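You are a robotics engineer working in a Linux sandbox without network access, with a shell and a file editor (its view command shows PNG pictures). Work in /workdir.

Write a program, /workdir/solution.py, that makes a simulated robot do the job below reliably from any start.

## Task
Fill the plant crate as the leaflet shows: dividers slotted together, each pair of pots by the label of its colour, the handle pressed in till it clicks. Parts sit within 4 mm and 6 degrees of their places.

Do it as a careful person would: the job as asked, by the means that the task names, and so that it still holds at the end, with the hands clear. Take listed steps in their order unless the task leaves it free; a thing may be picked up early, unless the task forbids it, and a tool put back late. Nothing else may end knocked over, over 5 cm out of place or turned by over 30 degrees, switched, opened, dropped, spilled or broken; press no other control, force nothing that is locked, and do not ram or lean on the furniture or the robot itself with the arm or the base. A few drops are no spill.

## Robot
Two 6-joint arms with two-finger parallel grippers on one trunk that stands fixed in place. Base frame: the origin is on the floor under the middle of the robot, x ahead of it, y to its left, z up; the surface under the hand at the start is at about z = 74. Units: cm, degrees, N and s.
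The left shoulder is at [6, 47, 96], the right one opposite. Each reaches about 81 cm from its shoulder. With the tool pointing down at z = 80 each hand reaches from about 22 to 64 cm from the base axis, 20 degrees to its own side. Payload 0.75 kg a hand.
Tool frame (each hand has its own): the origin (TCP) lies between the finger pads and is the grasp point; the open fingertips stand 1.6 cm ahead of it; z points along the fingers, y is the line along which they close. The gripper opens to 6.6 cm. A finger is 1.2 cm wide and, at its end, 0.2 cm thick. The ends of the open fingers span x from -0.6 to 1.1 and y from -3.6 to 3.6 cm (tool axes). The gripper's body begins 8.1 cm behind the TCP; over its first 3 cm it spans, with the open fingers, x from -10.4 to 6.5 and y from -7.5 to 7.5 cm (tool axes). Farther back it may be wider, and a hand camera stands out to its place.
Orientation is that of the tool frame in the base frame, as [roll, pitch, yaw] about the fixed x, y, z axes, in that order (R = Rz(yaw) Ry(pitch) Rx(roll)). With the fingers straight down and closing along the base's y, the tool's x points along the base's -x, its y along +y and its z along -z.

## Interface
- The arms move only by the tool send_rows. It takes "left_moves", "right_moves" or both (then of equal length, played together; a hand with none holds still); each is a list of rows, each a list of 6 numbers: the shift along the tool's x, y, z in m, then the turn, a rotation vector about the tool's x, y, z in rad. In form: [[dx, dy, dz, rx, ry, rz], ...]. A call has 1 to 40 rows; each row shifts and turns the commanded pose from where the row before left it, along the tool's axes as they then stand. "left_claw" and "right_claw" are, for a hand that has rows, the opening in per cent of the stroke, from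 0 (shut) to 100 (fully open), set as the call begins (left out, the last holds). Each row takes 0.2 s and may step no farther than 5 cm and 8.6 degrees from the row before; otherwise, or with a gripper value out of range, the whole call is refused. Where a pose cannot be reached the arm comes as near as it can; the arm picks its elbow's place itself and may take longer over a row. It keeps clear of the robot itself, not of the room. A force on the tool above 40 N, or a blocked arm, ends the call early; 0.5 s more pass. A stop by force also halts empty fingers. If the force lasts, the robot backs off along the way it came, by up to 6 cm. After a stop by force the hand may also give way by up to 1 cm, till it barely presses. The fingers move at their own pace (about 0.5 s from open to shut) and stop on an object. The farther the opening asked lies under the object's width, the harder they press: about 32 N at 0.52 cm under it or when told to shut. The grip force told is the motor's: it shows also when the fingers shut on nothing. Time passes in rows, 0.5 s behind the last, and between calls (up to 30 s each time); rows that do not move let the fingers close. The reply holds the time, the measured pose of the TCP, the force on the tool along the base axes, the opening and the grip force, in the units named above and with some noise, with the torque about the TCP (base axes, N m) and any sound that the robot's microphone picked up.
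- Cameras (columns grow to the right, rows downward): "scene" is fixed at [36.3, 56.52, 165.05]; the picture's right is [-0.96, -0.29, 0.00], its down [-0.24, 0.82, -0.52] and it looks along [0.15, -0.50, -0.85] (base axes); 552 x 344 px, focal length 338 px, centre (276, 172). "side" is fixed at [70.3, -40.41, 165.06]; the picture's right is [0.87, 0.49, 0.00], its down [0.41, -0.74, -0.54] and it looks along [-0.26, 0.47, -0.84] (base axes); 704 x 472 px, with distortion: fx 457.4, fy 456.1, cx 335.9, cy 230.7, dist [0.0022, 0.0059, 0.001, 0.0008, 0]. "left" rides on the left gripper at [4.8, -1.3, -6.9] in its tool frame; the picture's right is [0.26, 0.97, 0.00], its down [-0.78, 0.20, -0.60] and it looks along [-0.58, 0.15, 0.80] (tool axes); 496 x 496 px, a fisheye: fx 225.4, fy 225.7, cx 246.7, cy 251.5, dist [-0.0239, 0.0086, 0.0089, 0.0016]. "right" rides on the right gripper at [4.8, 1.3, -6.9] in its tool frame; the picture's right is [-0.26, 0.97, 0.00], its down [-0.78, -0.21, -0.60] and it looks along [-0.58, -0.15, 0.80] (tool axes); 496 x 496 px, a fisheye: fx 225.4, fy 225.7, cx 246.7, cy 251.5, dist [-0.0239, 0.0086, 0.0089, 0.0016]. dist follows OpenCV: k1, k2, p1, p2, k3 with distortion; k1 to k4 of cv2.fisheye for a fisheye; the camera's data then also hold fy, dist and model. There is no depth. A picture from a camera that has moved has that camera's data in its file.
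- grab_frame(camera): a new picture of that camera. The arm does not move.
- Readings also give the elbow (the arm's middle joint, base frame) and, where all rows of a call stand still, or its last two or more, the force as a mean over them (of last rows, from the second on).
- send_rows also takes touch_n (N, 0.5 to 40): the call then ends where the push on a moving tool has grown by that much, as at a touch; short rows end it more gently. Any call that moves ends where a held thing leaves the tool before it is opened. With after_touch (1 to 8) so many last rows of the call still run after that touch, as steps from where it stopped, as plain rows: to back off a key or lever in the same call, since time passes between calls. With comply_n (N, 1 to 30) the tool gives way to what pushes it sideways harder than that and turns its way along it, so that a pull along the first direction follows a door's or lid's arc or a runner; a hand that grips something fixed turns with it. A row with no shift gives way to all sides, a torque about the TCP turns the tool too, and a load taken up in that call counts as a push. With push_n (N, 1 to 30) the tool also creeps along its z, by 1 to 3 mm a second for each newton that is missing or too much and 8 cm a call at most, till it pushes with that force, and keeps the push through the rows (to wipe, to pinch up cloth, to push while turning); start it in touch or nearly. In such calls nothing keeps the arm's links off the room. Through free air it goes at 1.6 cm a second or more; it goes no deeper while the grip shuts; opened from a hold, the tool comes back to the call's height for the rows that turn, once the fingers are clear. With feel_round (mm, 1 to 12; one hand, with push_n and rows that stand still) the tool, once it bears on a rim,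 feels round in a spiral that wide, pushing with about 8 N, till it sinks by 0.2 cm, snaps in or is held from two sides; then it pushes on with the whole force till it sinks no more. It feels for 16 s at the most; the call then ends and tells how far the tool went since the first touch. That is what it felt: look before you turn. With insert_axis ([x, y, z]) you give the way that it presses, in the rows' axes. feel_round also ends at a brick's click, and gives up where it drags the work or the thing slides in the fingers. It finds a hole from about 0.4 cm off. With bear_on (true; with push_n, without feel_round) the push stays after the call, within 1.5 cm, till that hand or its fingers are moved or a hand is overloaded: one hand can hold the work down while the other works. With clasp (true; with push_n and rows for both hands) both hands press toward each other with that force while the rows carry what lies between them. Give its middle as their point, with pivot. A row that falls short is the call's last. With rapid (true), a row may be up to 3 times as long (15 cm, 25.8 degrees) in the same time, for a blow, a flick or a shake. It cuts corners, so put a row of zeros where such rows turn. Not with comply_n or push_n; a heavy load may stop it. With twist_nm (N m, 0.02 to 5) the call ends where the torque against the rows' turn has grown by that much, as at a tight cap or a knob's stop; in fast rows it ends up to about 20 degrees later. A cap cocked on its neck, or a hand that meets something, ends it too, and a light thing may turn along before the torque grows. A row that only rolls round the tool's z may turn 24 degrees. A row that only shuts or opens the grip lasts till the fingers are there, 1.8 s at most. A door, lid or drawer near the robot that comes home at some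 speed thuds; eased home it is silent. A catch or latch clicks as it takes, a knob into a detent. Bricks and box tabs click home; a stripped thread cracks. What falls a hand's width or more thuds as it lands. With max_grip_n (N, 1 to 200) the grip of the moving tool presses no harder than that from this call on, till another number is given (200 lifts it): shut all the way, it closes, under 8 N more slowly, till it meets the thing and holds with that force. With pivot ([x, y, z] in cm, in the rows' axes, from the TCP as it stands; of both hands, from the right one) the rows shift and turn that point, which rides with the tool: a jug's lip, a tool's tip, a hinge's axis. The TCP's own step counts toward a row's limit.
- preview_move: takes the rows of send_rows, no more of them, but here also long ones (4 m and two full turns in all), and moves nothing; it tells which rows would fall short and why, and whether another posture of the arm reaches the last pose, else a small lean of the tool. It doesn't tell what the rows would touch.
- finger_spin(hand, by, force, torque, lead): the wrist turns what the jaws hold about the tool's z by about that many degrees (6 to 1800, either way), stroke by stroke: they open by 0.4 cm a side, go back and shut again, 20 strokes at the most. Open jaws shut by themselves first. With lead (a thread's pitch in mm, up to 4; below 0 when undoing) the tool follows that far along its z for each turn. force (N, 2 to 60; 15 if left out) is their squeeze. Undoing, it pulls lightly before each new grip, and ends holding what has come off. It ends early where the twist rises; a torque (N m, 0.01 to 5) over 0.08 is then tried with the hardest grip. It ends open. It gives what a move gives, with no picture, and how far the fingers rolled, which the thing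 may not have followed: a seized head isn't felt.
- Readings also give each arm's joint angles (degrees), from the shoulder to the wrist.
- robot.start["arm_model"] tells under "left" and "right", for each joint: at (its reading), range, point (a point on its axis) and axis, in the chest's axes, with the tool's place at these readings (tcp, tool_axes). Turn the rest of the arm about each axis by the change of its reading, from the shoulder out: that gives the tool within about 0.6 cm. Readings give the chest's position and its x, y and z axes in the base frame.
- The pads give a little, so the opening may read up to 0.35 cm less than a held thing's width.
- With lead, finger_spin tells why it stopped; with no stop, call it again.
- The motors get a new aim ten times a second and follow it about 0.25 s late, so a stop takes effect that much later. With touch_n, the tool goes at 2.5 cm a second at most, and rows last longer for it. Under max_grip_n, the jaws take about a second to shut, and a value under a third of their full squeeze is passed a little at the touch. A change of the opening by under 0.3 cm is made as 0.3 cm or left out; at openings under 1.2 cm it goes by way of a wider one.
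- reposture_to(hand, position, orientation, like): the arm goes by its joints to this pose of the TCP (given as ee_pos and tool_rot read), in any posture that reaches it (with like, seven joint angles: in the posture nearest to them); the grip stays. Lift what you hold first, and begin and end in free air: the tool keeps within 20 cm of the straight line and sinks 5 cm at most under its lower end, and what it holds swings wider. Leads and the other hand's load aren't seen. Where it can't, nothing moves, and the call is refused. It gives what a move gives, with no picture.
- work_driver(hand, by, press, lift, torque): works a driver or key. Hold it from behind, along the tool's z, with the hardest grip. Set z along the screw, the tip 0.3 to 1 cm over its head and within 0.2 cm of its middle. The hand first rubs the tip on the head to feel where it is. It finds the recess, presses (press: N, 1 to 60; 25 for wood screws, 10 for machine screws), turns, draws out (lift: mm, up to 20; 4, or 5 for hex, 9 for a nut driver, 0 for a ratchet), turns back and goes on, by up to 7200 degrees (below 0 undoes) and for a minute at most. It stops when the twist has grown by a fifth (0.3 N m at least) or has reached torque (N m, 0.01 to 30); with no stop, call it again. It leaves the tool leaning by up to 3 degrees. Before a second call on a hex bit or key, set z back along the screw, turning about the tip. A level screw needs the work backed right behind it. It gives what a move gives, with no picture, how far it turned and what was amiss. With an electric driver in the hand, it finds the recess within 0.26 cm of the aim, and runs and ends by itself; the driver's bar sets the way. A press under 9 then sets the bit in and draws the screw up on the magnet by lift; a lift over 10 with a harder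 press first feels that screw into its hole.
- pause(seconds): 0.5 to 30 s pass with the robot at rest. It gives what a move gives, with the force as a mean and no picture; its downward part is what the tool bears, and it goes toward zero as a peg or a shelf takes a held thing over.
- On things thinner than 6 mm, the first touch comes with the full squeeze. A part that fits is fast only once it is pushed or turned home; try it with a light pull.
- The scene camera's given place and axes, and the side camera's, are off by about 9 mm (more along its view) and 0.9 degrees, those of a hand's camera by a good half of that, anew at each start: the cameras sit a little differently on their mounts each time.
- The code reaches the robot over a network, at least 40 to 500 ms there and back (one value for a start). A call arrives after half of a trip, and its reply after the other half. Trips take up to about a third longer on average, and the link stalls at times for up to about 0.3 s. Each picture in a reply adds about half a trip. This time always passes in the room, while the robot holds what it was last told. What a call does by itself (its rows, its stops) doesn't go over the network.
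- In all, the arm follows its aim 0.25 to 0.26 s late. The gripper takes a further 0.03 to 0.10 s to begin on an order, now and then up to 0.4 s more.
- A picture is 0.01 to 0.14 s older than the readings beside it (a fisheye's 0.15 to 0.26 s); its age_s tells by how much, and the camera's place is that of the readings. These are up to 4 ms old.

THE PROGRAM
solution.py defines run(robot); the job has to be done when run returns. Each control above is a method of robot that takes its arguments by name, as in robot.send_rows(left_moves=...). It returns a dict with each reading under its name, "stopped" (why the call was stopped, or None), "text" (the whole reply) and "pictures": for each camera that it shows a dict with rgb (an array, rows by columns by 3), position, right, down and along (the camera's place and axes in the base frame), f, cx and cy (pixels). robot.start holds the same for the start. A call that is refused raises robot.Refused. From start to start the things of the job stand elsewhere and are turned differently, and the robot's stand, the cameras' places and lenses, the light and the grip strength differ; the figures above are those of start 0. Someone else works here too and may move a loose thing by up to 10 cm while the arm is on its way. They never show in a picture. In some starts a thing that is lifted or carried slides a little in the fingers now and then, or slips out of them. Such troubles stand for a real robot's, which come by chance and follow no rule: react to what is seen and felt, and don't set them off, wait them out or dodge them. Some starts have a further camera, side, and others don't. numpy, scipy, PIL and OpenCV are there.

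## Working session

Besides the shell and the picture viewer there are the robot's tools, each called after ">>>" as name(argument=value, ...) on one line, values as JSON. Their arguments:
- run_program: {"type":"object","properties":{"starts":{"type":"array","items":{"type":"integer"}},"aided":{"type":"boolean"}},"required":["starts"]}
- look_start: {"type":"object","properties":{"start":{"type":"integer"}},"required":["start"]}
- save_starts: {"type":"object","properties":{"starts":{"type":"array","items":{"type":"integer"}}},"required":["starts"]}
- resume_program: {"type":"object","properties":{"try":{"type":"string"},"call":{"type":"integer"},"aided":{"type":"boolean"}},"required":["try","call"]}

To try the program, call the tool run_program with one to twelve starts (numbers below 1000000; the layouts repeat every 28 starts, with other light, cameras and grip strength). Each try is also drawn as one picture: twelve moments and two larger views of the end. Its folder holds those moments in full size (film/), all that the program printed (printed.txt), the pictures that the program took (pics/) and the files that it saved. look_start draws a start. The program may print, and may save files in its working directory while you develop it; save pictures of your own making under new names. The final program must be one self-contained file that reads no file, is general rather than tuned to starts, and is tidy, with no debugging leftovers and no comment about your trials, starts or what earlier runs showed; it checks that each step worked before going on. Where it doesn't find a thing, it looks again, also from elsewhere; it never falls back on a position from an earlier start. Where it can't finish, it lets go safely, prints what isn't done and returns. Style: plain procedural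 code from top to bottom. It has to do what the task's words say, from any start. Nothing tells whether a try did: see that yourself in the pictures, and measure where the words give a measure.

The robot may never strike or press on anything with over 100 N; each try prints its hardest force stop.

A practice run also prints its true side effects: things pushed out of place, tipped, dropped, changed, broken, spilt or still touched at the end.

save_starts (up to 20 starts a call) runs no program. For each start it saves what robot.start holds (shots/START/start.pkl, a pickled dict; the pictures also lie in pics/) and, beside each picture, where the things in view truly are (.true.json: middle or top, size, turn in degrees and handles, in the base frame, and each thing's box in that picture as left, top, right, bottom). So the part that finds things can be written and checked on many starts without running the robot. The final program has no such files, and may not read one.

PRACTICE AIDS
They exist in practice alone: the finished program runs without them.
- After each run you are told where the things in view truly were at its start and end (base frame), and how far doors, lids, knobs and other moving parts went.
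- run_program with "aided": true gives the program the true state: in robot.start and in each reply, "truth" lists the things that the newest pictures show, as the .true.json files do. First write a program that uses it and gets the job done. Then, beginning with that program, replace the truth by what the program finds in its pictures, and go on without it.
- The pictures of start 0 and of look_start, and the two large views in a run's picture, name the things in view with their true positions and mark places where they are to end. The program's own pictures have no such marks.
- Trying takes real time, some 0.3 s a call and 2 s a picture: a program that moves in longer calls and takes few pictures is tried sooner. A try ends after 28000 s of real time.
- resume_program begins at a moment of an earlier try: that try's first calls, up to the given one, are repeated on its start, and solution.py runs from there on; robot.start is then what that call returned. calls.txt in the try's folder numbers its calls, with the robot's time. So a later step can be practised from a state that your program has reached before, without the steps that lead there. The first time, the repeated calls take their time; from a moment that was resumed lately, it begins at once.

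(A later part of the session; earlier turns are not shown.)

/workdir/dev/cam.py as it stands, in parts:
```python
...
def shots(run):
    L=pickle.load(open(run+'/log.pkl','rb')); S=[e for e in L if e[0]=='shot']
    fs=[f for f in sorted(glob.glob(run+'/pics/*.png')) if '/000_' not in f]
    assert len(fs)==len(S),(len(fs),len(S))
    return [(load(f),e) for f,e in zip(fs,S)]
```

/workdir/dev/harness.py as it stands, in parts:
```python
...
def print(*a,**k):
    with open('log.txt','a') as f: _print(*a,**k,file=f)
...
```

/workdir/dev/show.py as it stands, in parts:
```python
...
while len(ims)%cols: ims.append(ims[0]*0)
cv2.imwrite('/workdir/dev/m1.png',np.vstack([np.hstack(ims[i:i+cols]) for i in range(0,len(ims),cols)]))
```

>>> run_program(starts=[331,333,336,316,319,324,323,320,326,339])

```text
start 331: the program ran to its end; ended at 477 s after 320 calls; force stops 0; side effects: none; picture: runs/065_start331/film.png
truly, at the start (base frame, cm): short divider middle [39.5, 28.3, 76.8], turned -90.0 degrees; short divider middle [43.5, 28.3, 76.8], turned -90.0 degrees; long divider middle [47.5, 28.3, 76.8], turned -90.0 degrees; potted purple pup middle [47.8, -31.4, 78.3], turned 114.0 degrees; potted purple pup middle [34.5, -29.4, 78.3], turned -85.0 degrees; purple label middle [31.5, 20.8, 79.8], turned -90.0 degrees; potted green pup middle [29.0, -19.5, 78.3], turned -117.0 degrees; potted green pup middle [56.5, -33.3, 78.3], turned 122.0 degrees; green label middle [31.5, 35.8, 79.8], turned -90.0 degrees; potted yellow pup middle [30.9, -9.2, 78.3], turned 121.0 degrees; potted yellow pup middle [26.9, -37.8, 78.3], turned 94.0 degrees; yellow label middle [31.5, 28.3, 79.8], turned -90.0 degrees; crate handle middle [55.3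, 28.3, 82.4], turned -90.0 degrees; blue potting board middle [42.5, -0.2, 76.1], turned -90.0 degrees; plant crate middle [47.0, -0.2, 77.1], turned -90.0 degrees
truly, at the end (base frame, cm): short divider middle [37.6, -1.1, 77.1], turned 0.0 degrees; short divider middle [37.6, 5.5, 77.1], turned 0.0 degrees; long divider middle [37.5, 2.3, 77.1], turned -90.0 degrees; potted purple pup middle [34.3, 8.9, 78.9], turned 157.0 degrees; potted purple pup middle [41.0, 8.7, 78.9], turned -14.0 degrees; purple label middle [44.5, 8.8, 80.1], turned -90.0 degrees; potted green pup middle [34.4, 2.3, 78.9], turned -108.0 degrees; potted green pup middle [40.8, 2.2, 78.9], turned 164.0 degrees; green label middle [44.6, 2.3, 80.1], turned -90.0 degrees; potted yellow pup middle [34.4, -4.3, 78.9], turned 121.0 degrees; potted yellow pup middle [41.0, -4.5, 78.9], turned 119.0 degrees; yellow label middle [44.7, -4.3, 80.1], turned -90.0 degrees; crate handle middle [37.6, 2.2, 83.6], turned -90.0 degrees; plant crate middle [37.6, 2.2, 77.1], turned -90.0 degrees; blue potting board middle [42.5, -0.2, 76.1], turned -90.0 degrees; crate leaflet middle [78.4, 3.5, 87.3], turned -105.0 degrees
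The crate is filled and its handle has clicked home.

start 333: the program ran to its end; ended at 606 s after 325 calls; force stops 0; side effects: none; picture: runs/065_start333/film.png
truly, at the start (base frame, cm): short divider middle [44.5, 23.3, 76.8], turned -90.0 degrees; short divider middle [48.5, 23.3, 76.8], turned -90.0 degrees; long divider middle [52.5, 23.3, 76.8], turned -90.0 degrees; potted purple pup middle [56.7, -34.6, 78.3], turned 13.0 degrees; potted purple pup middle [40.3, -47.9, 78.3], turned -75.0 degrees; purple label middle [36.5, 15.8, 79.8], turned -90.0 degrees; potted green pup middle [31.8, -40.8, 78.3], turned -40.0 degrees; potted green pup middle [59.8, -43.1, 78.3], turned 123.0 degrees; green label middle [36.5, 30.8, 79.8], turned -90.0 degrees; potted yellow pup middle [46.8, -46.8, 78.3], turned 174.0 degrees; potted yellow pup middle [55.5, -23.9, 78.3], turned 51.0 degrees; yellow label middle [36.5, 23.3, 79.8], turned -90.0 degrees; crate handle middle [60.3, 23.3, 82.4], turned -90.0 degrees; blue potting board middle [47.5, -5.2, 76.1], turned -90.0 degrees; plant crate middle [52.0, -5.2, 77.1], turned -90.0 degrees
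truly, at the end (base frame, cm): short divider middle [43.1, -1.6, 77.1], turned 13.0 degrees; short divider middle [41.5, 4.8, 77.1], turned 13.0 degrees; long divider middle [42.4, 1.6, 77.1], turned -77.0 degrees; potted purple pup middle [43.9, 8.7, 78.9], turned 84.0 degrees; potted purple pup middle [37.7, 7.3, 78.9], turned 32.0 degrees; purple label middle [47.6, 9.6, 80.1], turned -77.0 degrees; potted green pup middle [39.0, 0.9, 78.9], turned 2.0 degrees; potted green pup middle [45.5, 2.4, 78.9], turned 170.0 degrees; green label middle [48.9, 3.2, 80.1], turned -77.0 degrees; potted yellow pup middle [40.6, -5.6, 78.9], turned -137.0 degrees; potted yellow pup middle [47.0, -4.2, 78.9], turned 73.0 degrees; yellow label middle [50.6, -3.2, 80.1], turned -77.0 degrees; crate handle middle [42.3, 1.6, 83.6], turned -77.0 degrees; plant crate middle [42.3, 1.6, 77.1], turned -77.0 degrees; blue potting board middle [47.5, -5.2, 76.1], turned -90.0 degrees
Trying again: a pot stands off the middle of its cell.
Trying again: a pot stands off the middle of its cell.
The crate is filled and its handle has clicked home.

start 336: the program ran to its end; ended at 515 s after 306 calls; force stops 0; side effects: none; picture: runs/065_start336/film.png
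truly, at the start (base frame, cm): short divider middle [44.5, 33.3, 76.8], turned -90.0 degrees; short divider middle [48.5, 33.3, 76.8], turned -90.0 degrees; long divider middle [52.5, 33.3, 76.8], turned -90.0 degrees; potted purple pup middle [58.3, -21.3, 78.3], turned 169.0 degrees; potted purple pup middle [38.8, -33.4, 78.3], turned -112.0 degrees; purple label middle [36.5, 25.8, 79.8], turned -90.0 degrees; potted green pup middle [35.6, 2.8, 78.3], turned 161.0 degrees; potted green pup middle [52.1, -30.1, 78.3], turned -109.0 degrees; green label middle [36.5, 40.8, 79.8], turned -90.0 degrees; potted yellow pup middle [34.3, -11.2, 78.3], turned -84.0 degrees; potted yellow pup middle [48.0, -14.1, 78.3], turned 111.0 degrees; yellow label middle [36.5, 33.3, 79.8], turned -90.0 degrees; crate handle middle [60.3, 33.3, 82.4], turned -90.0 degrees; blue potting board middle [47.5, 4.8, 76.1], turned -90.0 degrees; plant crate middle [52.0, 4.8, 77.1], turned -90.0 degrees
truly, at the end (base frame, cm): short divider middle [38.2, -0.1, 77.1], turned 0.0 degrees; short divider middle [38.2, 6.5, 77.1], turned 0.0 degrees; long divider middle [38.2, 3.1, 77.1], turned -90.0 degrees; potted purple pup middle [34.9, 9.8, 78.9], turned -153.0 degrees; potted purple pup middle [41.5, 9.7, 78.9], turned -31.0 degrees; purple label middle [45.1, 9.8, 80.1], turned -90.0 degrees; potted green pup middle [41.6, 3.4, 78.9], turned 156.0 degrees; potted green pup middle [34.9, 3.1, 78.9], turned -68.0 degrees; green label middle [45.1, 3.2, 80.1], turned -90.0 degrees; potted yellow pup middle [35.0, -3.5, 78.9], turned -70.0 degrees; potted yellow pup middle [41.5, -3.5, 78.9], turned 124.0 degrees; yellow label middle [45.1, -3.4, 80.1], turned -90.0 degrees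; crate handle middle [38.2, 3.1, 83.6], turned -90.0 degrees; plant crate middle [38.2, 3.1, 77.1], turned -90.0 degrees; blue potting board middle [47.5, 4.8, 76.1], turned -90.0 degrees
Trying again: the pot 2 is not where it was.
The crate is filled and its handle has clicked home.

start 316: the program ran to its end; ended at 513 s after 312 calls; force stops 0; side effects: none; picture: runs/065_start316/film.png
truly, at the start (base frame, cm): short divider middle [44.5, 33.3, 76.8], turned -90.0 degrees; short divider middle [48.5, 33.3, 76.8], turned -90.0 degrees; long divider middle [52.5, 33.3, 76.8], turned -90.0 degrees; potted purple pup middle [54.8, -24.1, 78.3], turned -84.0 degrees; potted purple pup middle [31.7, -15.7, 78.3], turned -135.0 degrees; purple label middle [36.5, 25.8, 79.8], turned -90.0 degrees; potted green pup middle [37.7, -34.1, 78.3], turned 28.0 degrees; potted green pup middle [51.5, -32.2, 78.3], turned -90.0 degrees; green label middle [36.5, 40.8, 79.8], turned -90.0 degrees; potted yellow pup middle [39.6, -7.7, 78.3], turned 63.0 degrees; potted yellow pup middle [43.7, -25.2, 78.3], turned -52.0 degrees; yellow label middle [36.5, 33.3, 79.8], turned -90.0 degrees; crate handle middle [60.3, 33.3, 82.4], turned -90.0 degrees; blue potting board middle [47.5, 4.8, 76.1], turned -90.0 degrees; plant crate middle [52.0, 4.8, 77.1], turned -90.0 degrees
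truly, at the end (base frame, cm): short divider middle [38.3, -0.5, 77.1], turned 0.0 degrees; short divider middle [38.3, 6.1, 77.1], turned 0.0 degrees; long divider middle [38.3, 2.8, 77.1], turned -90.0 degrees; potted purple pup middle [34.9, 9.4, 78.9], turned -46.0 degrees; potted purple pup middle [41.5, 9.4, 78.9], turned -82.0 degrees; purple label middle [45.3, 9.4, 80.1], turned -90.0 degrees; potted green pup middle [34.9, 2.8, 78.9], turned 67.0 degrees; potted green pup middle [41.6, 2.7, 78.9], turned -53.0 degrees; green label middle [45.2, 2.9, 80.1], turned -90.0 degrees; potted yellow pup middle [35.0, -3.7, 78.9], turned 70.0 degrees; potted yellow pup middle [41.4, -3.7, 78.9], turned -32.0 degrees; yellow label middle [45.2, -3.7, 80.1], turned -90.0 degrees; crate handle middle [38.3, 2.9, 83.6], turned -90.0 degrees; plant crate middle [38.3, 2.9, 77.1], turned -90.0 degrees; blue potting board middle [47.5, 4.8, 76.1], turned -90.0 degrees
Trying again: a pot stands off the middle of its cell.
The crate is filled and its handle has clicked home.

start 319: the program ran to its end; ended at 468 s after 310 calls; force stops 0; side effects: none; picture: runs/065_start319/film.png
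truly, at the start (base frame, cm): short divider middle [44.5, 23.3, 76.8], turned -90.0 degrees; short divider middle [48.5, 23.3, 76.8], turned -90.0 degrees; long divider middle [52.5, 23.3, 76.8], turned -90.0 degrees; potted purple pup middle [55.8, -40.9, 78.3], turned 98.0 degrees; potted purple pup middle [33.5, -34.1, 78.3], turned 124.0 degrees; purple label middle [36.5, 15.8, 79.8], turned -90.0 degrees; potted green pup middle [33.3, -5.5, 78.3], turned 134.0 degrees; potted green pup middle [62.3, -33.9, 78.3], turned 50.0 degrees; green label middle [36.5, 30.8, 79.8], turned -90.0 degrees; potted yellow pup middle [36.9, -17.7, 78.3], turned -46.0 degrees; potted yellow pup middle [55.2, -23.2, 78.3], turned -108.0 degrees; yellow label middle [36.5, 23.3, 79.8], turned -90.0 degrees; crate handle middle [60.3, 23.3, 82.4], turned -90.0 degrees; blue potting board middle [47.5, -5.2, 76.1], turned -90.0 degrees; plant crate middle [52.0, -5.2, 77.1], turned -90.0 degrees
truly, at the end (base frame, cm): short divider middle [43.4, -1.3, 77.1], turned 13.0 degrees; short divider middle [41.9, 5.1, 77.1], turned 13.0 degrees; long divider middle [42.6, 1.9, 77.1], turned -77.0 degrees; potted purple pup middle [37.9, 7.5, 78.9], turned 151.0 degrees; potted purple pup middle [44.3, 9.1, 78.9], turned -146.0 degrees; purple label middle [47.9, 9.9, 80.1], turned -77.0 degrees; potted green pup middle [45.8, 2.7, 78.9], turned 132.0 degrees; potted green pup middle [39.4, 1.1, 78.9], turned 97.0 degrees; green label middle [49.4, 3.4, 80.1], turned -77.0 degrees; potted yellow pup middle [47.3, -3.9, 78.9], turned -44.0 degrees; potted yellow pup middle [40.9, -5.2, 78.9], turned -84.0 degrees; yellow label middle [50.9, -3.0, 80.1], turned -77.0 degrees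; crate handle middle [42.6, 1.9, 83.6], turned -77.0 degrees; plant crate middle [42.6, 1.9, 77.1], turned -77.0 degrees; blue potting board middle [47.5, -5.2, 76.1], turned -90.0 degrees; crate leaflet middle [82.1, -3.4, 87.3], turned -79.0 degrees
Trying again: the pot 1 slipped out of the fingers.
The crate is filled and its handle has clicked home.

start 324: the program ran to its end; ended at 483 s after 305 calls; force stops 0; side effects: none; picture: runs/065_start324/film.png
truly, at the start (base frame, cm): short divider middle [44.5, 38.3, 76.8], turned -90.0 degrees; short divider middle [48.5, 38.3, 76.8], turned -90.0 degrees; long divider middle [52.5, 38.3, 76.8], turned -90.0 degrees; potted purple pup middle [48.7, -15.5, 78.3], turned 34.0 degrees; potted purple pup middle [44.0, -31.7, 78.3], turned 94.0 degrees; purple label middle [36.5, 30.8, 79.8], turned -90.0 degrees; potted green pup middle [32.5, -30.0, 78.3], turned 55.0 degrees; potted green pup middle [58.4, -19.4, 78.3], turned -14.0 degrees; green label middle [36.5, 45.8, 79.8], turned -90.0 degrees; potted yellow pup middle [33.7, 13.7, 78.3], turned -60.0 degrees; potted yellow pup middle [39.1, -18.4, 78.3], turned -79.0 degrees; yellow label middle [36.5, 38.3, 79.8], turned -90.0 degrees; crate handle middle [60.3, 38.3, 82.4], turned -90.0 degrees; blue potting board middle [47.5, 9.8, 76.1], turned -90.0 degrees; plant crate middle [52.0, 9.8, 77.1], turned -90.0 degrees
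truly, at the end (base frame, cm): short divider middle [37.9, -1.9, 77.1], turned -1.0 degrees; short divider middle [38.0, 4.7, 77.1], turned -1.0 degrees; long divider middle [38.0, 1.4, 77.1], turned -91.0 degrees; potted purple pup middle [41.3, 7.8, 78.9], turned 52.0 degrees; potted purple pup middle [34.7, 8.3, 78.9], turned 134.0 degrees; purple label middle [45.0, 8.0, 80.1], turned -91.0 degrees; potted green pup middle [41.2, 1.5, 78.9], turned 78.0 degrees; potted green pup middle [34.7, 1.6, 78.9], turned 18.0 degrees; green label middle [44.9, 1.4, 80.1], turned -91.0 degrees; potted yellow pup middle [41.2, -5.2, 78.9], turned -75.0 degrees; potted yellow pup middle [34.7, -5.1, 78.9], turned -63.0 degrees; yellow label middle [44.8, -5.2, 80.1], turned -91.0 degrees; crate handle middle [37.9, 1.5, 83.6], turned -91.0 degrees; plant crate middle [37.9, 1.5, 77.1], turned -91.0 degrees; blue potting board middle [47.5, 9.8, 76.1], turned -90.0 degrees
The crate is filled and its handle has clicked home.

start 323: the program ran to its end; ended at 504 s after 287 calls; force stops 0; side effects: none; picture: runs/065_start323/film.png
truly, at the start (base frame, cm): short divider middle [39.5, 33.3, 76.8], turned -90.0 degrees; short divider middle [43.5, 33.3, 76.8], turned -90.0 degrees; long divider middle [47.5, 33.3, 76.8], turned -90.0 degrees; potted purple pup middle [48.3, -22.6, 78.3], turned 158.0 degrees; potted purple pup middle [29.2, -15.9, 78.3], turned -162.0 degrees; purple label middle [31.5, 25.8, 79.8], turned -90.0 degrees; potted green pup middle [35.8, -37.5, 78.3], turned 48.0 degrees; potted green pup middle [49.0, -30.8, 78.3], turned -52.0 degrees; green label middle [31.5, 40.8, 79.8], turned -90.0 degrees; potted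 yellow pup middle [28.5, -23.6, 78.3], turned -69.0 degrees; potted yellow pup middle [51.9, -14.1, 78.3], turned -153.0 degrees; yellow label middle [31.5, 33.3, 79.8], turned -90.0 degrees; crate handle middle [55.3, 33.3, 82.4], turned -90.0 degrees; blue potting board middle [42.5, 4.8, 76.1], turned -90.0 degrees; plant crate middle [47.0, 4.8, 77.1], turned -90.0 degrees
truly, at the end (base frame, cm): short divider middle [37.5, -1.0, 77.1], turned 0.0 degrees; short divider middle [37.5, 5.6, 77.1], turned 0.0 degrees; long divider middle [37.5, 2.2, 77.1], turned -90.0 degrees; potted purple pup middle [34.2, 9.0, 78.9], turned -169.0 degrees; potted purple pup middle [40.9, 8.9, 78.9], turned -112.0 degrees; purple label middle [44.4, 8.9, 80.1], turned -90.0 degrees; potted green pup middle [34.2, 2.1, 78.9], turned 90.0 degrees; potted green pup middle [40.9, 2.2, 78.9], turned -17.0 degrees; green label middle [44.4, 2.4, 80.1], turned -90.0 degrees; potted yellow pup middle [34.2, -4.4, 78.9], turned -59.0 degrees; potted yellow pup middle [40.8, -4.4, 78.9], turned -138.0 degrees; yellow label middle [44.4, -4.2, 80.1], turned -90.0 degrees; crate handle middle [37.5, 2.3, 83.6], turned -90.0 degrees; plant crate middle [37.5, 2.3, 77.1], turned -90.0 degrees; blue potting board middle [42.5, 4.8, 76.1], turned -90.0 degrees; crate leaflet middle [77.9, 4.6, 87.3], turned -109.0 degrees
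The crate is filled and its handle has clicked home.

start 320: the program ran to its end; ended at 975 s after 514 calls; force stops 22, the hardest at 48 N; side effects: none; picture: runs/065_start320/film.png
truly, at the start (base frame, cm): short divider middle [39.5, 38.3, 76.8], turned -90.0 degrees; short divider middle [43.5, 38.3, 76.8], turned -90.0 degrees; long divider middle [47.5, 38.3, 76.8], turned -90.0 degrees; potted purple pup middle [53.0, -25.5, 78.3], turned -4.0 degrees; potted purple pup middle [28.1, -8.6, 78.3], turned -30.0 degrees; purple label middle [31.5, 30.8, 79.8], turned -90.0 degrees; potted green pup middle [29.1, 19.5, 78.3], turned -25.0 degrees; potted green pup middle [53.0, -16.5, 78.3], turned 113.0 degrees; green label middle [31.5, 45.8, 79.8], turned -90.0 degrees; potted yellow pup middle [44.2, -10.7, 78.3], turned 43.0 degrees; potted yellow pup middle [29.5, -27.5, 78.3], turned -102.0 degrees; yellow label middle [31.5, 38.3, 79.8], turned -90.0 degrees; crate handle middle [55.3, 38.3, 82.4], turned -90.0 degrees; crate leaflet middle [71.9, 20.6, 87.3], turned -87.0 degrees; plant crate middle [47.0, 9.8, 77.1], turned -90.0 degrees; blue potting board middle [42.5, 9.8, 76.1], turned -90.0 degrees
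truly, at the end (base frame, cm): short divider middle [34.5, -3.3, 77.1], turned 4.0 degrees; short divider middle [35.9, 3.1, 77.5], turned 7.0 degrees; long divider middle [33.4, -0.2, 78.3], turned -88.0 degrees; potted purple pup middle [53.1, -25.6, 78.3], turned -4.0 degrees; potted purple pup middle [29.0, -13.4, 78.3], turned -42.0 degrees; purple label middle [31.6, 30.6, 79.8], turned -90.0 degrees; potted green pup middle [-6.1, 17.3, 6.8], turned -76.0 degrees; potted green pup middle [53.1, -16.6, 78.3], turned 113.0 degrees; green label middle [31.5, 45.6, 79.8], turned -90.0 degrees; potted yellow pup middle [44.6, -11.2, 78.3], turned 46.0 degrees; potted yellow pup middle [29.6, -27.7, 78.3], turned -102.0 degrees; yellow label middle [31.5, 38.1, 79.8], turned -90.0 degrees; crate handle middle [55.2, 38.2, 82.3], turned -90.0 degrees; plant crate middle [34.2, 0.0, 77.1], turned -86.0 degrees; blue potting board middle [42.6, 9.7, 76.1], turned -90.0 degrees; crate leaflet middle [71.9, 20.6, 87.3], turned -87.0 degrees
Trying again: the second short divider doesn't go in.
Trying again: the long divider is not where it was.
Trying again: the long divider doesn't go in.
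Trying again: the long divider doesn't go in.
Trying again: the long divider doesn't go in.
Trying again: the long divider doesn't go in.
Trying again: the long divider doesn't go in.
Stopped: the long divider doesn't go in. Not done: long divider, purple pot, purple pot, green pot, green pot, yellow pot, yellow pot, centring the pots, yellow label, green label, purple label, handle, pressing the handle home.

start 326: the program ran to its end; ended at 584 s after 335 calls; force stops 0; side effects: none; picture: runs/065_start326/film.png
truly, at the start (base frame, cm): short divider middle [44.5, 33.3, 76.8], turned -90.0 degrees; short divider middle [48.5, 33.3, 76.8], turned -90.0 degrees; long divider middle [52.5, 33.3, 76.8], turned -90.0 degrees; potted purple pup middle [59.6, -21.3, 78.3], turned 110.0 degrees; potted purple pup middle [41.7, -26.2, 78.3], turned -96.0 degrees; purple label middle [36.5, 25.8, 79.8], turned -90.0 degrees; potted green pup middle [42.0, -38.1, 78.3], turned -153.0 degrees; potted green pup middle [56.0, -30.8, 78.3], turned -117.0 degrees; green label middle [36.5, 40.8, 79.8], turned -90.0 degrees; potted yellow pup middle [31.6, -7.2, 78.3], turned 155.0 degrees; potted yellow pup middle [33.8, 3.3, 78.3], turned -75.0 degrees; yellow label middle [36.5, 33.3, 79.8], turned -90.0 degrees; crate handle middle [60.3, 33.3, 82.4], turned -90.0 degrees; blue potting board middle [47.5, 4.8, 76.1], turned -90.0 degrees; plant crate middle [52.0, 4.8, 77.1], turned -90.0 degrees
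truly, at the end (base frame, cm): short divider middle [38.9, -1.3, 77.1], turned 4.0 degrees; short divider middle [38.4, 5.3, 77.1], turned 4.0 degrees; long divider middle [38.7, 2.0, 77.1], turned -86.0 degrees; potted purple pup middle [34.9, 8.3, 78.9], turned 146.0 degrees; potted purple pup middle [41.6, 8.8, 78.9], turned -23.0 degrees; purple label middle [45.2, 9.0, 80.1], turned -86.0 degrees; potted green pup middle [35.5, 1.7, 78.9], turned -108.0 degrees; potted green pup middle [41.9, 2.1, 78.9], turned -82.0 degrees; green label middle [45.6, 2.5, 80.1], turned -86.0 degrees; potted yellow pup middle [35.9, -4.8, 78.9], turned 153.0 degrees; potted yellow pup middle [42.4, -4.5, 78.9], turned -87.0 degrees; yellow label middle [46.0, -4.1, 80.1], turned -86.0 degrees; crate handle middle [38.7, 2.0, 83.6], turned -86.0 degrees; plant crate middle [38.7, 2.0, 77.1], turned -86.0 degrees; blue potting board middle [47.5, 4.8, 76.1], turned -90.0 degrees
Trying again: a pot stands off the middle of its cell.
The crate is filled and its handle has clicked home.

start 339: the program ran to its end; ended at 441 s after 292 calls; force stops 0; side effects: none; picture: runs/065_start339/film.png
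truly, at the start (base frame, cm): short divider middle [49.5, 28.3, 76.8], turned -90.0 degrees; short divider middle [53.5, 28.3, 76.8], turned -90.0 degrees; long divider middle [57.5, 28.3, 76.8], turned -90.0 degrees; potted purple pup middle [56.5, -28.7, 78.3], turned -90.0 degrees; potted purple pup middle [62.9, -42.1, 78.3], turned -112.0 degrees; purple label middle [41.5, 20.8, 79.8], turned -90.0 degrees; potted green pup middle [51.1, -38.3, 78.3], turned -12.0 degrees; potted green pup middle [64.3, -29.1, 78.3], turned -67.0 degrees; green label middle [41.5, 35.8, 79.8], turned -90.0 degrees; potted yellow pup middle [41.5, -32.5, 78.3], turned 58.0 degrees; potted yellow pup middle [40.2, -20.9, 78.3], turned -131.0 degrees; yellow label middle [41.5, 28.3, 79.8], turned -90.0 degrees; crate handle middle [65.3, 28.3, 82.4], turned -90.0 degrees; blue potting board middle [52.5, -0.2, 76.1], turned -90.0 degrees; plant crate middle [57.0, -0.2, 77.1], turned -90.0 degrees
truly, at the end (base frame, cm): short divider middle [43.4, -0.1, 77.1], turned 12.0 degrees; short divider middle [42.2, 6.3, 77.1], turned 12.0 degrees; long divider middle [42.8, 3.1, 77.1], turned -79.0 degrees; potted purple pup middle [38.4, 9.0, 78.9], turned -49.0 degrees; potted purple pup middle [44.9, 10.2, 78.9], turned -28.0 degrees; purple label middle [48.3, 10.9, 80.1], turned -79.0 degrees; potted green pup middle [39.7, 2.5, 78.9], turned 33.0 degrees; potted green pup middle [46.1, 3.7, 78.9], turned -32.0 degrees; green label middle [49.6, 4.5, 80.1], turned -78.0 degrees; potted yellow pup middle [47.4, -2.8, 78.9], turned 83.0 degrees; potted yellow pup middle [40.8, -4.1, 78.9], turned -119.0 degrees; yellow label middle [51.0, -2.0, 80.1], turned -78.0 degrees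; crate handle middle [42.9, 3.1, 83.6], turned -79.0 degrees; plant crate middle [42.9, 3.1, 77.1], turned -78.0 degrees; blue potting board middle [52.5, -0.2, 76.1], turned -90.0 degrees
The crate is filled and its handle has clicked home.
```

```bash
cd /workdir && ls runs/065_start320/film; awk '{printf "%s:%d%s ", $1,$2,substr($4,1,1)}' runs/065_start320/calls.txt | cut -c1-1300
```

```text
00_0s.png
01_25s.png
02_75s.png
03_109s.png
04_152s.png
05_219s.png
06_285s.png
07_406s.png
08_510s.png
09_637s.png
10_879s.png
11_975s.png
1:4s 2:5g 3:6s 4:7g 5:11s 6:11g 7:13s 8:13g 9:14g 10:14g 11:18s 12:18g 13:22s 14:25s 15:25g 16:31s 17:35s 18:35g 19:36g 20:42s 21:43s 22:48s 23:49s 24:52s 25:52g 26:53g 27:59s 28:59g 29:62s 30:63s 31:64g 32:66s 33:68s 34:74s 35:75g 36:75g 37:78s 38:78g 39:79g 40:85s 41:85g 42:86g 43:89s 44:89g 45:90g 46:91s 47:94s 48:94g 49:95g 50:101s 51:101g 52:104s 53:106s 54:106g 55:108s 56:111s 57:117s 58:117g 59:118g 60:121s 61:121g 62:121g 63:127s 64:128g 65:128g 66:131s 67:133s 68:133g 69:134g 70:139s 71:140g 72:140g 73:143s 74:145s 75:145g 76:146g 77:152s 78:152g 79:152g 80:155s 81:157s 82:159s 83:160g 84:160g 85:166s 86:167g 87:167g 88:170s 89:172s 90:174s 91:174g 92:175g 93:181s 94:181g 95:182g 96:185s 97:185g 98:185g 99:188s 100:190s 101:192s 102:195s 103:196g 104:196g 105:199s 106:199g 107:199g 108:206s 109:206g 110:207g 111:210s 112:212s 113:212g 114:213g 115:219s 116:219g 117:220g 118:223s 119:223g 120:223g 121:226s 122:228s 123:229g 124:229g 125:235s 126:236g 127:241s 128:241g 129:247s 130:248g 131:251s 132:252s 133:252g 134:255s 135:257s 136:262s 137:263g 138:263g 139:266s 140:266g 141:267g 142:273s 143:273g 144:273g 145:276s 146:278s 147:279g 148:279g 149:285s 150:285g 151:285g 152:288s 153:291s 154:292s 155:293g 156:293g 157:299s 158:299g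 159:300g 160:303s 161:305s 162:305g 163
```

View /workdir/runs/065_start320/film.png

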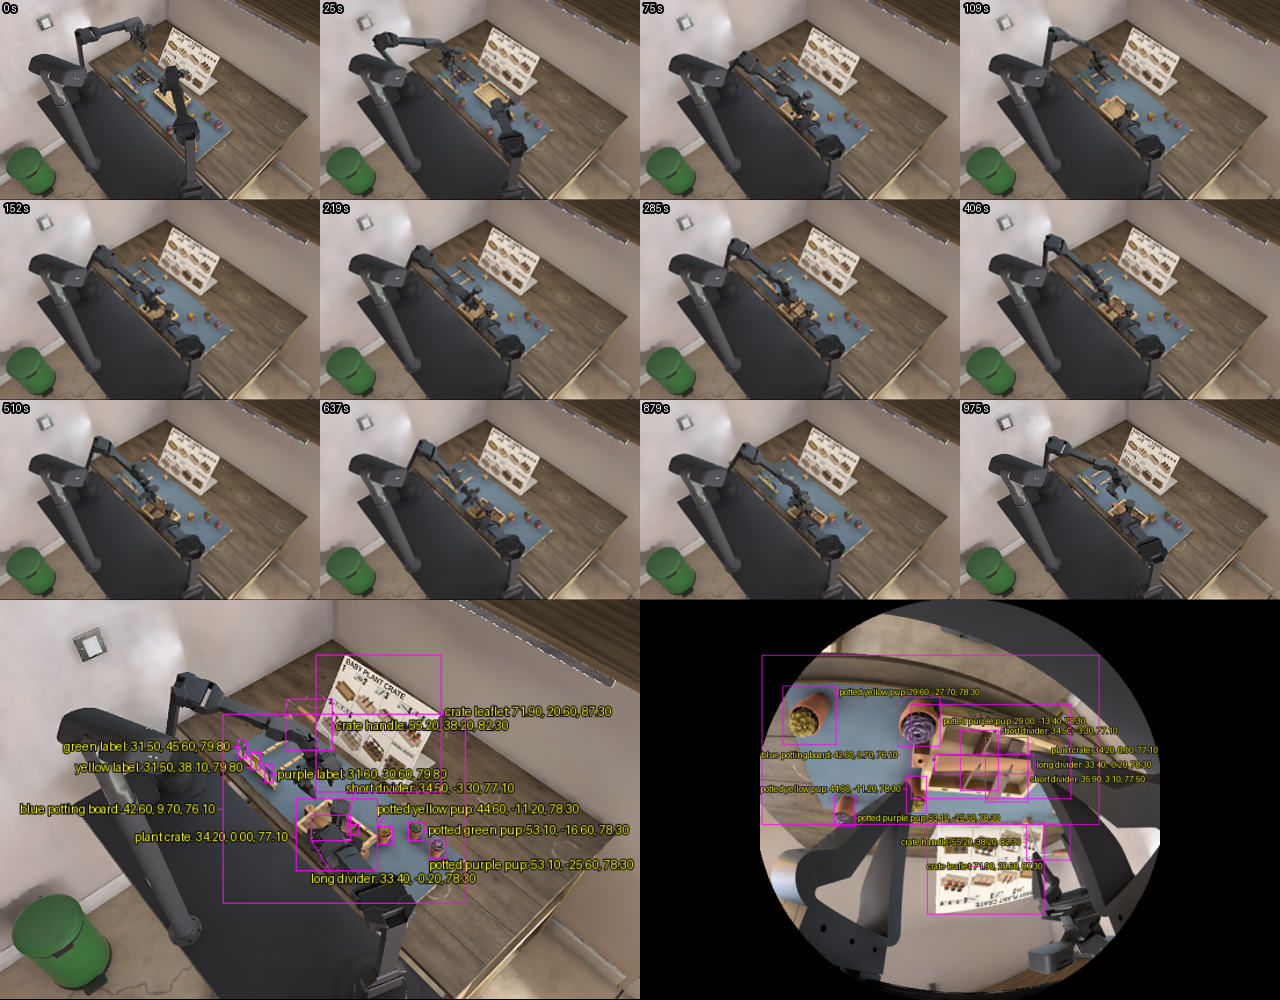

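```bash
cd /workdir/dev && cat > pv.py <<'EOF'
# pv.py rundir call ... : the pictures of these calls of a final-build run
import sys,glob,cv2,os,numpy as np
d='/workdir/runs/'+sys.argv[1]; s=float(os.environ.get('S',1)); cols=int(os.environ.get('C',4)); x0,y0,x1,y1=map(int,os.environ.get('B','40,130,456,440').split(','))
g=[int(l.split()[0]) for l in open(d+'/calls.txt') if 'grab' in l]
fs=[f for f in sorted(glob.glob(d+'/pics/*.png')) if not os.path.basename(f).startswith('000')]
print(len(g),len(fs)); m=dict(zip(g,fs)); ims=[]
for n in map(int,sys.argv[2:]):
    im=cv2.resize(cv2.imread(m[n])[::-1,::-1][y0:y1,x0:x1],None,fx=s,fy=s,interpolation=cv2.INTER_CUBIC); cv2.putText(im,f'{n} {m[n].split("_")[-1][0]}',(3,14),0,.5,(0,255,255),1); ims.append(im)
while len(ims)%cols: ims.append(ims[0]*0)
cv2.imwrite('/workdir/dev/m1.png',np.vstack([np.hstack(ims[i:i+cols]) for i in range(0,len(ims),cols)]))
EOF
python3 pv.py 065_start320 48 49 58 59 61 62 64 65 68 69 75 76
```

```text
264 264
```

View /workdir/dev/m1.png

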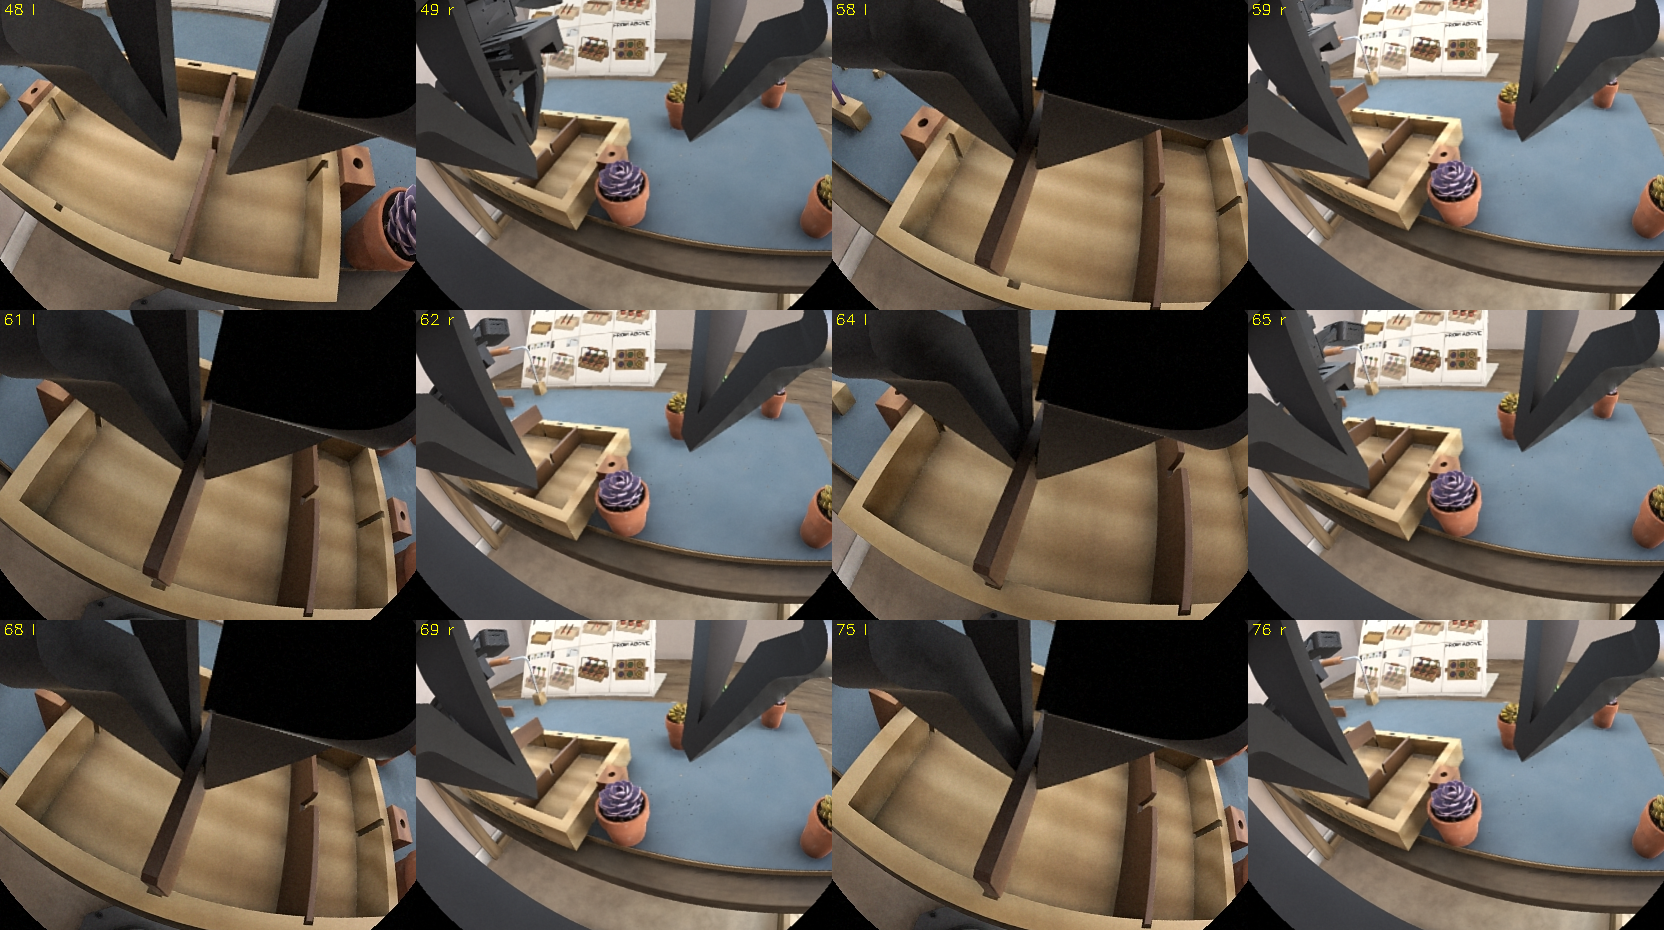

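```bash
cd /workdir; ls; ls src dev; cmp solution.py dev/final_064.py; cat dev/pv.py; cat runs/065*320*/printed.txt 2>/dev/null | head -50; ls runs | tail -20
```

```text
__pycache__
dev
mk.sh
pics
runs
shots
solution.py
src
src_v1
src_v10
src_v2
src_v3
src_v4
src_v5
src_v6
src_v7
src_v8
src_v9
start0
dev:
an1.py
an2.py
an3.py
an4.py
an5.py
cal1.pkl
cal1.py
cal2.pkl
cal2.py
cal3.py
cal4.py
cal5.py
cal6.py
cal7.py
calmodel.py
cam.py
e1.py
e2.py
e3.py
e4.py
e5.py
e6.py
ed.py
exp_base.py
final.py
final_053.py
final_062.py
final_064.py
harness.py
head.txt
kin.py
lib.py
m1.png
m2.png
m3.png
meas.py
mont.py
o1.txt
o2.txt
pv.py
show.py
sum.sh
t_212.py
t_212b.py
t_board.py
t_cell.py
t_clay.py
t_comp.py
t_crop.py
t_fp.py
t_h2.py
t_hand.py
t_held.py
t_held2.py
t_held3.py
t_hreach.py
t_inv.py
t_lying.py
t_mc.py
t_mc2.py
t_mc3.py
t_pick.py
t_plan.py
t_plan2.py
t_pots.py
t_preach.py
t_reach.py
t_right.py
t_str.py
t_str2.py
t_survey.py
t_trim.py
t_vis.py
tab.py
x1.py
x10.py
x11.py
x12.py
x13.py
x14.py
x15.py
x16.py
x17.py
x18.py
x19.py
x2.py
x20.py
x3.py
x4.py
x5.py
x6.py
x7.py
x8.py
x9.py
xx.py

src:
a_math.py
b_shape.py
c_parts.py
d_fit.py
e_arm.py
f_find.py
g_look.py
h_track.py
i_handle.py
j_task.py
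k_run.py
# pv.py rundir call ... : the pictures of these calls of a final-build run
import sys,glob,cv2,os,numpy as np
d='/workdir/runs/'+sys.argv[1]; s=float(os.environ.get('S',1)); cols=int(os.environ.get('C',4)); x0,y0,x1,y1=map(int,os.environ.get('B','40,130,456,440').split(','))
g=[int(l.split()[0]) for l in open(d+'/calls.txt') if 'grab' in l]
fs=[f for f in sorted(glob.glob(d+'/pics/*.png')) if not os.path.basename(f).startswith('000')]
print(len(g),len(fs)); m=dict(zip(g,fs)); ims=[]
for n in map(int,sys.argv[2:]):
    im=cv2.resize(cv2.imread(m[n])[::-1,::-1][y0:y1,x0:x1],None,fx=s,fy=s,interpolation=cv2.INTER_CUBIC); cv2.putText(im,f'{n} {m[n].split("_")[-1][0]}',(3,14),0,.5,(0,255,255),1); ims.append(im)
while len(ims)%cols: ims.append(ims[0]*0)
cv2.imwrite('/workdir/dev/m1.png',np.vstack([np.hstack(ims[i:i+cols]) for i in range(0,len(ims),cols)]))
Trying again: the second short divider doesn't go in.
Trying again: the long divider is not where it was.
Trying again: the long divider doesn't go in.
Trying again: the long divider doesn't go in.
Trying again: the long divider doesn't go in.
Trying again: the long divider doesn't go in.
Trying again: the long divider doesn't go in.
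Stopped: the long divider doesn't go in. Not done: long divider, purple pot, purple pot, green pot, green pot, yellow pot, yellow pot, centring the pots, yellow label, green label, purple label, handle, pressing the handle home.
062_start304
062_start305
062_start306
062_start307
062_start308
062_start309
063_start303
064_start109
064_start204
064_start303
065_start316
065_start319
065_start320
065_start323
065_start324
065_start326
065_start331
065_start333
065_start336
065_start339
```

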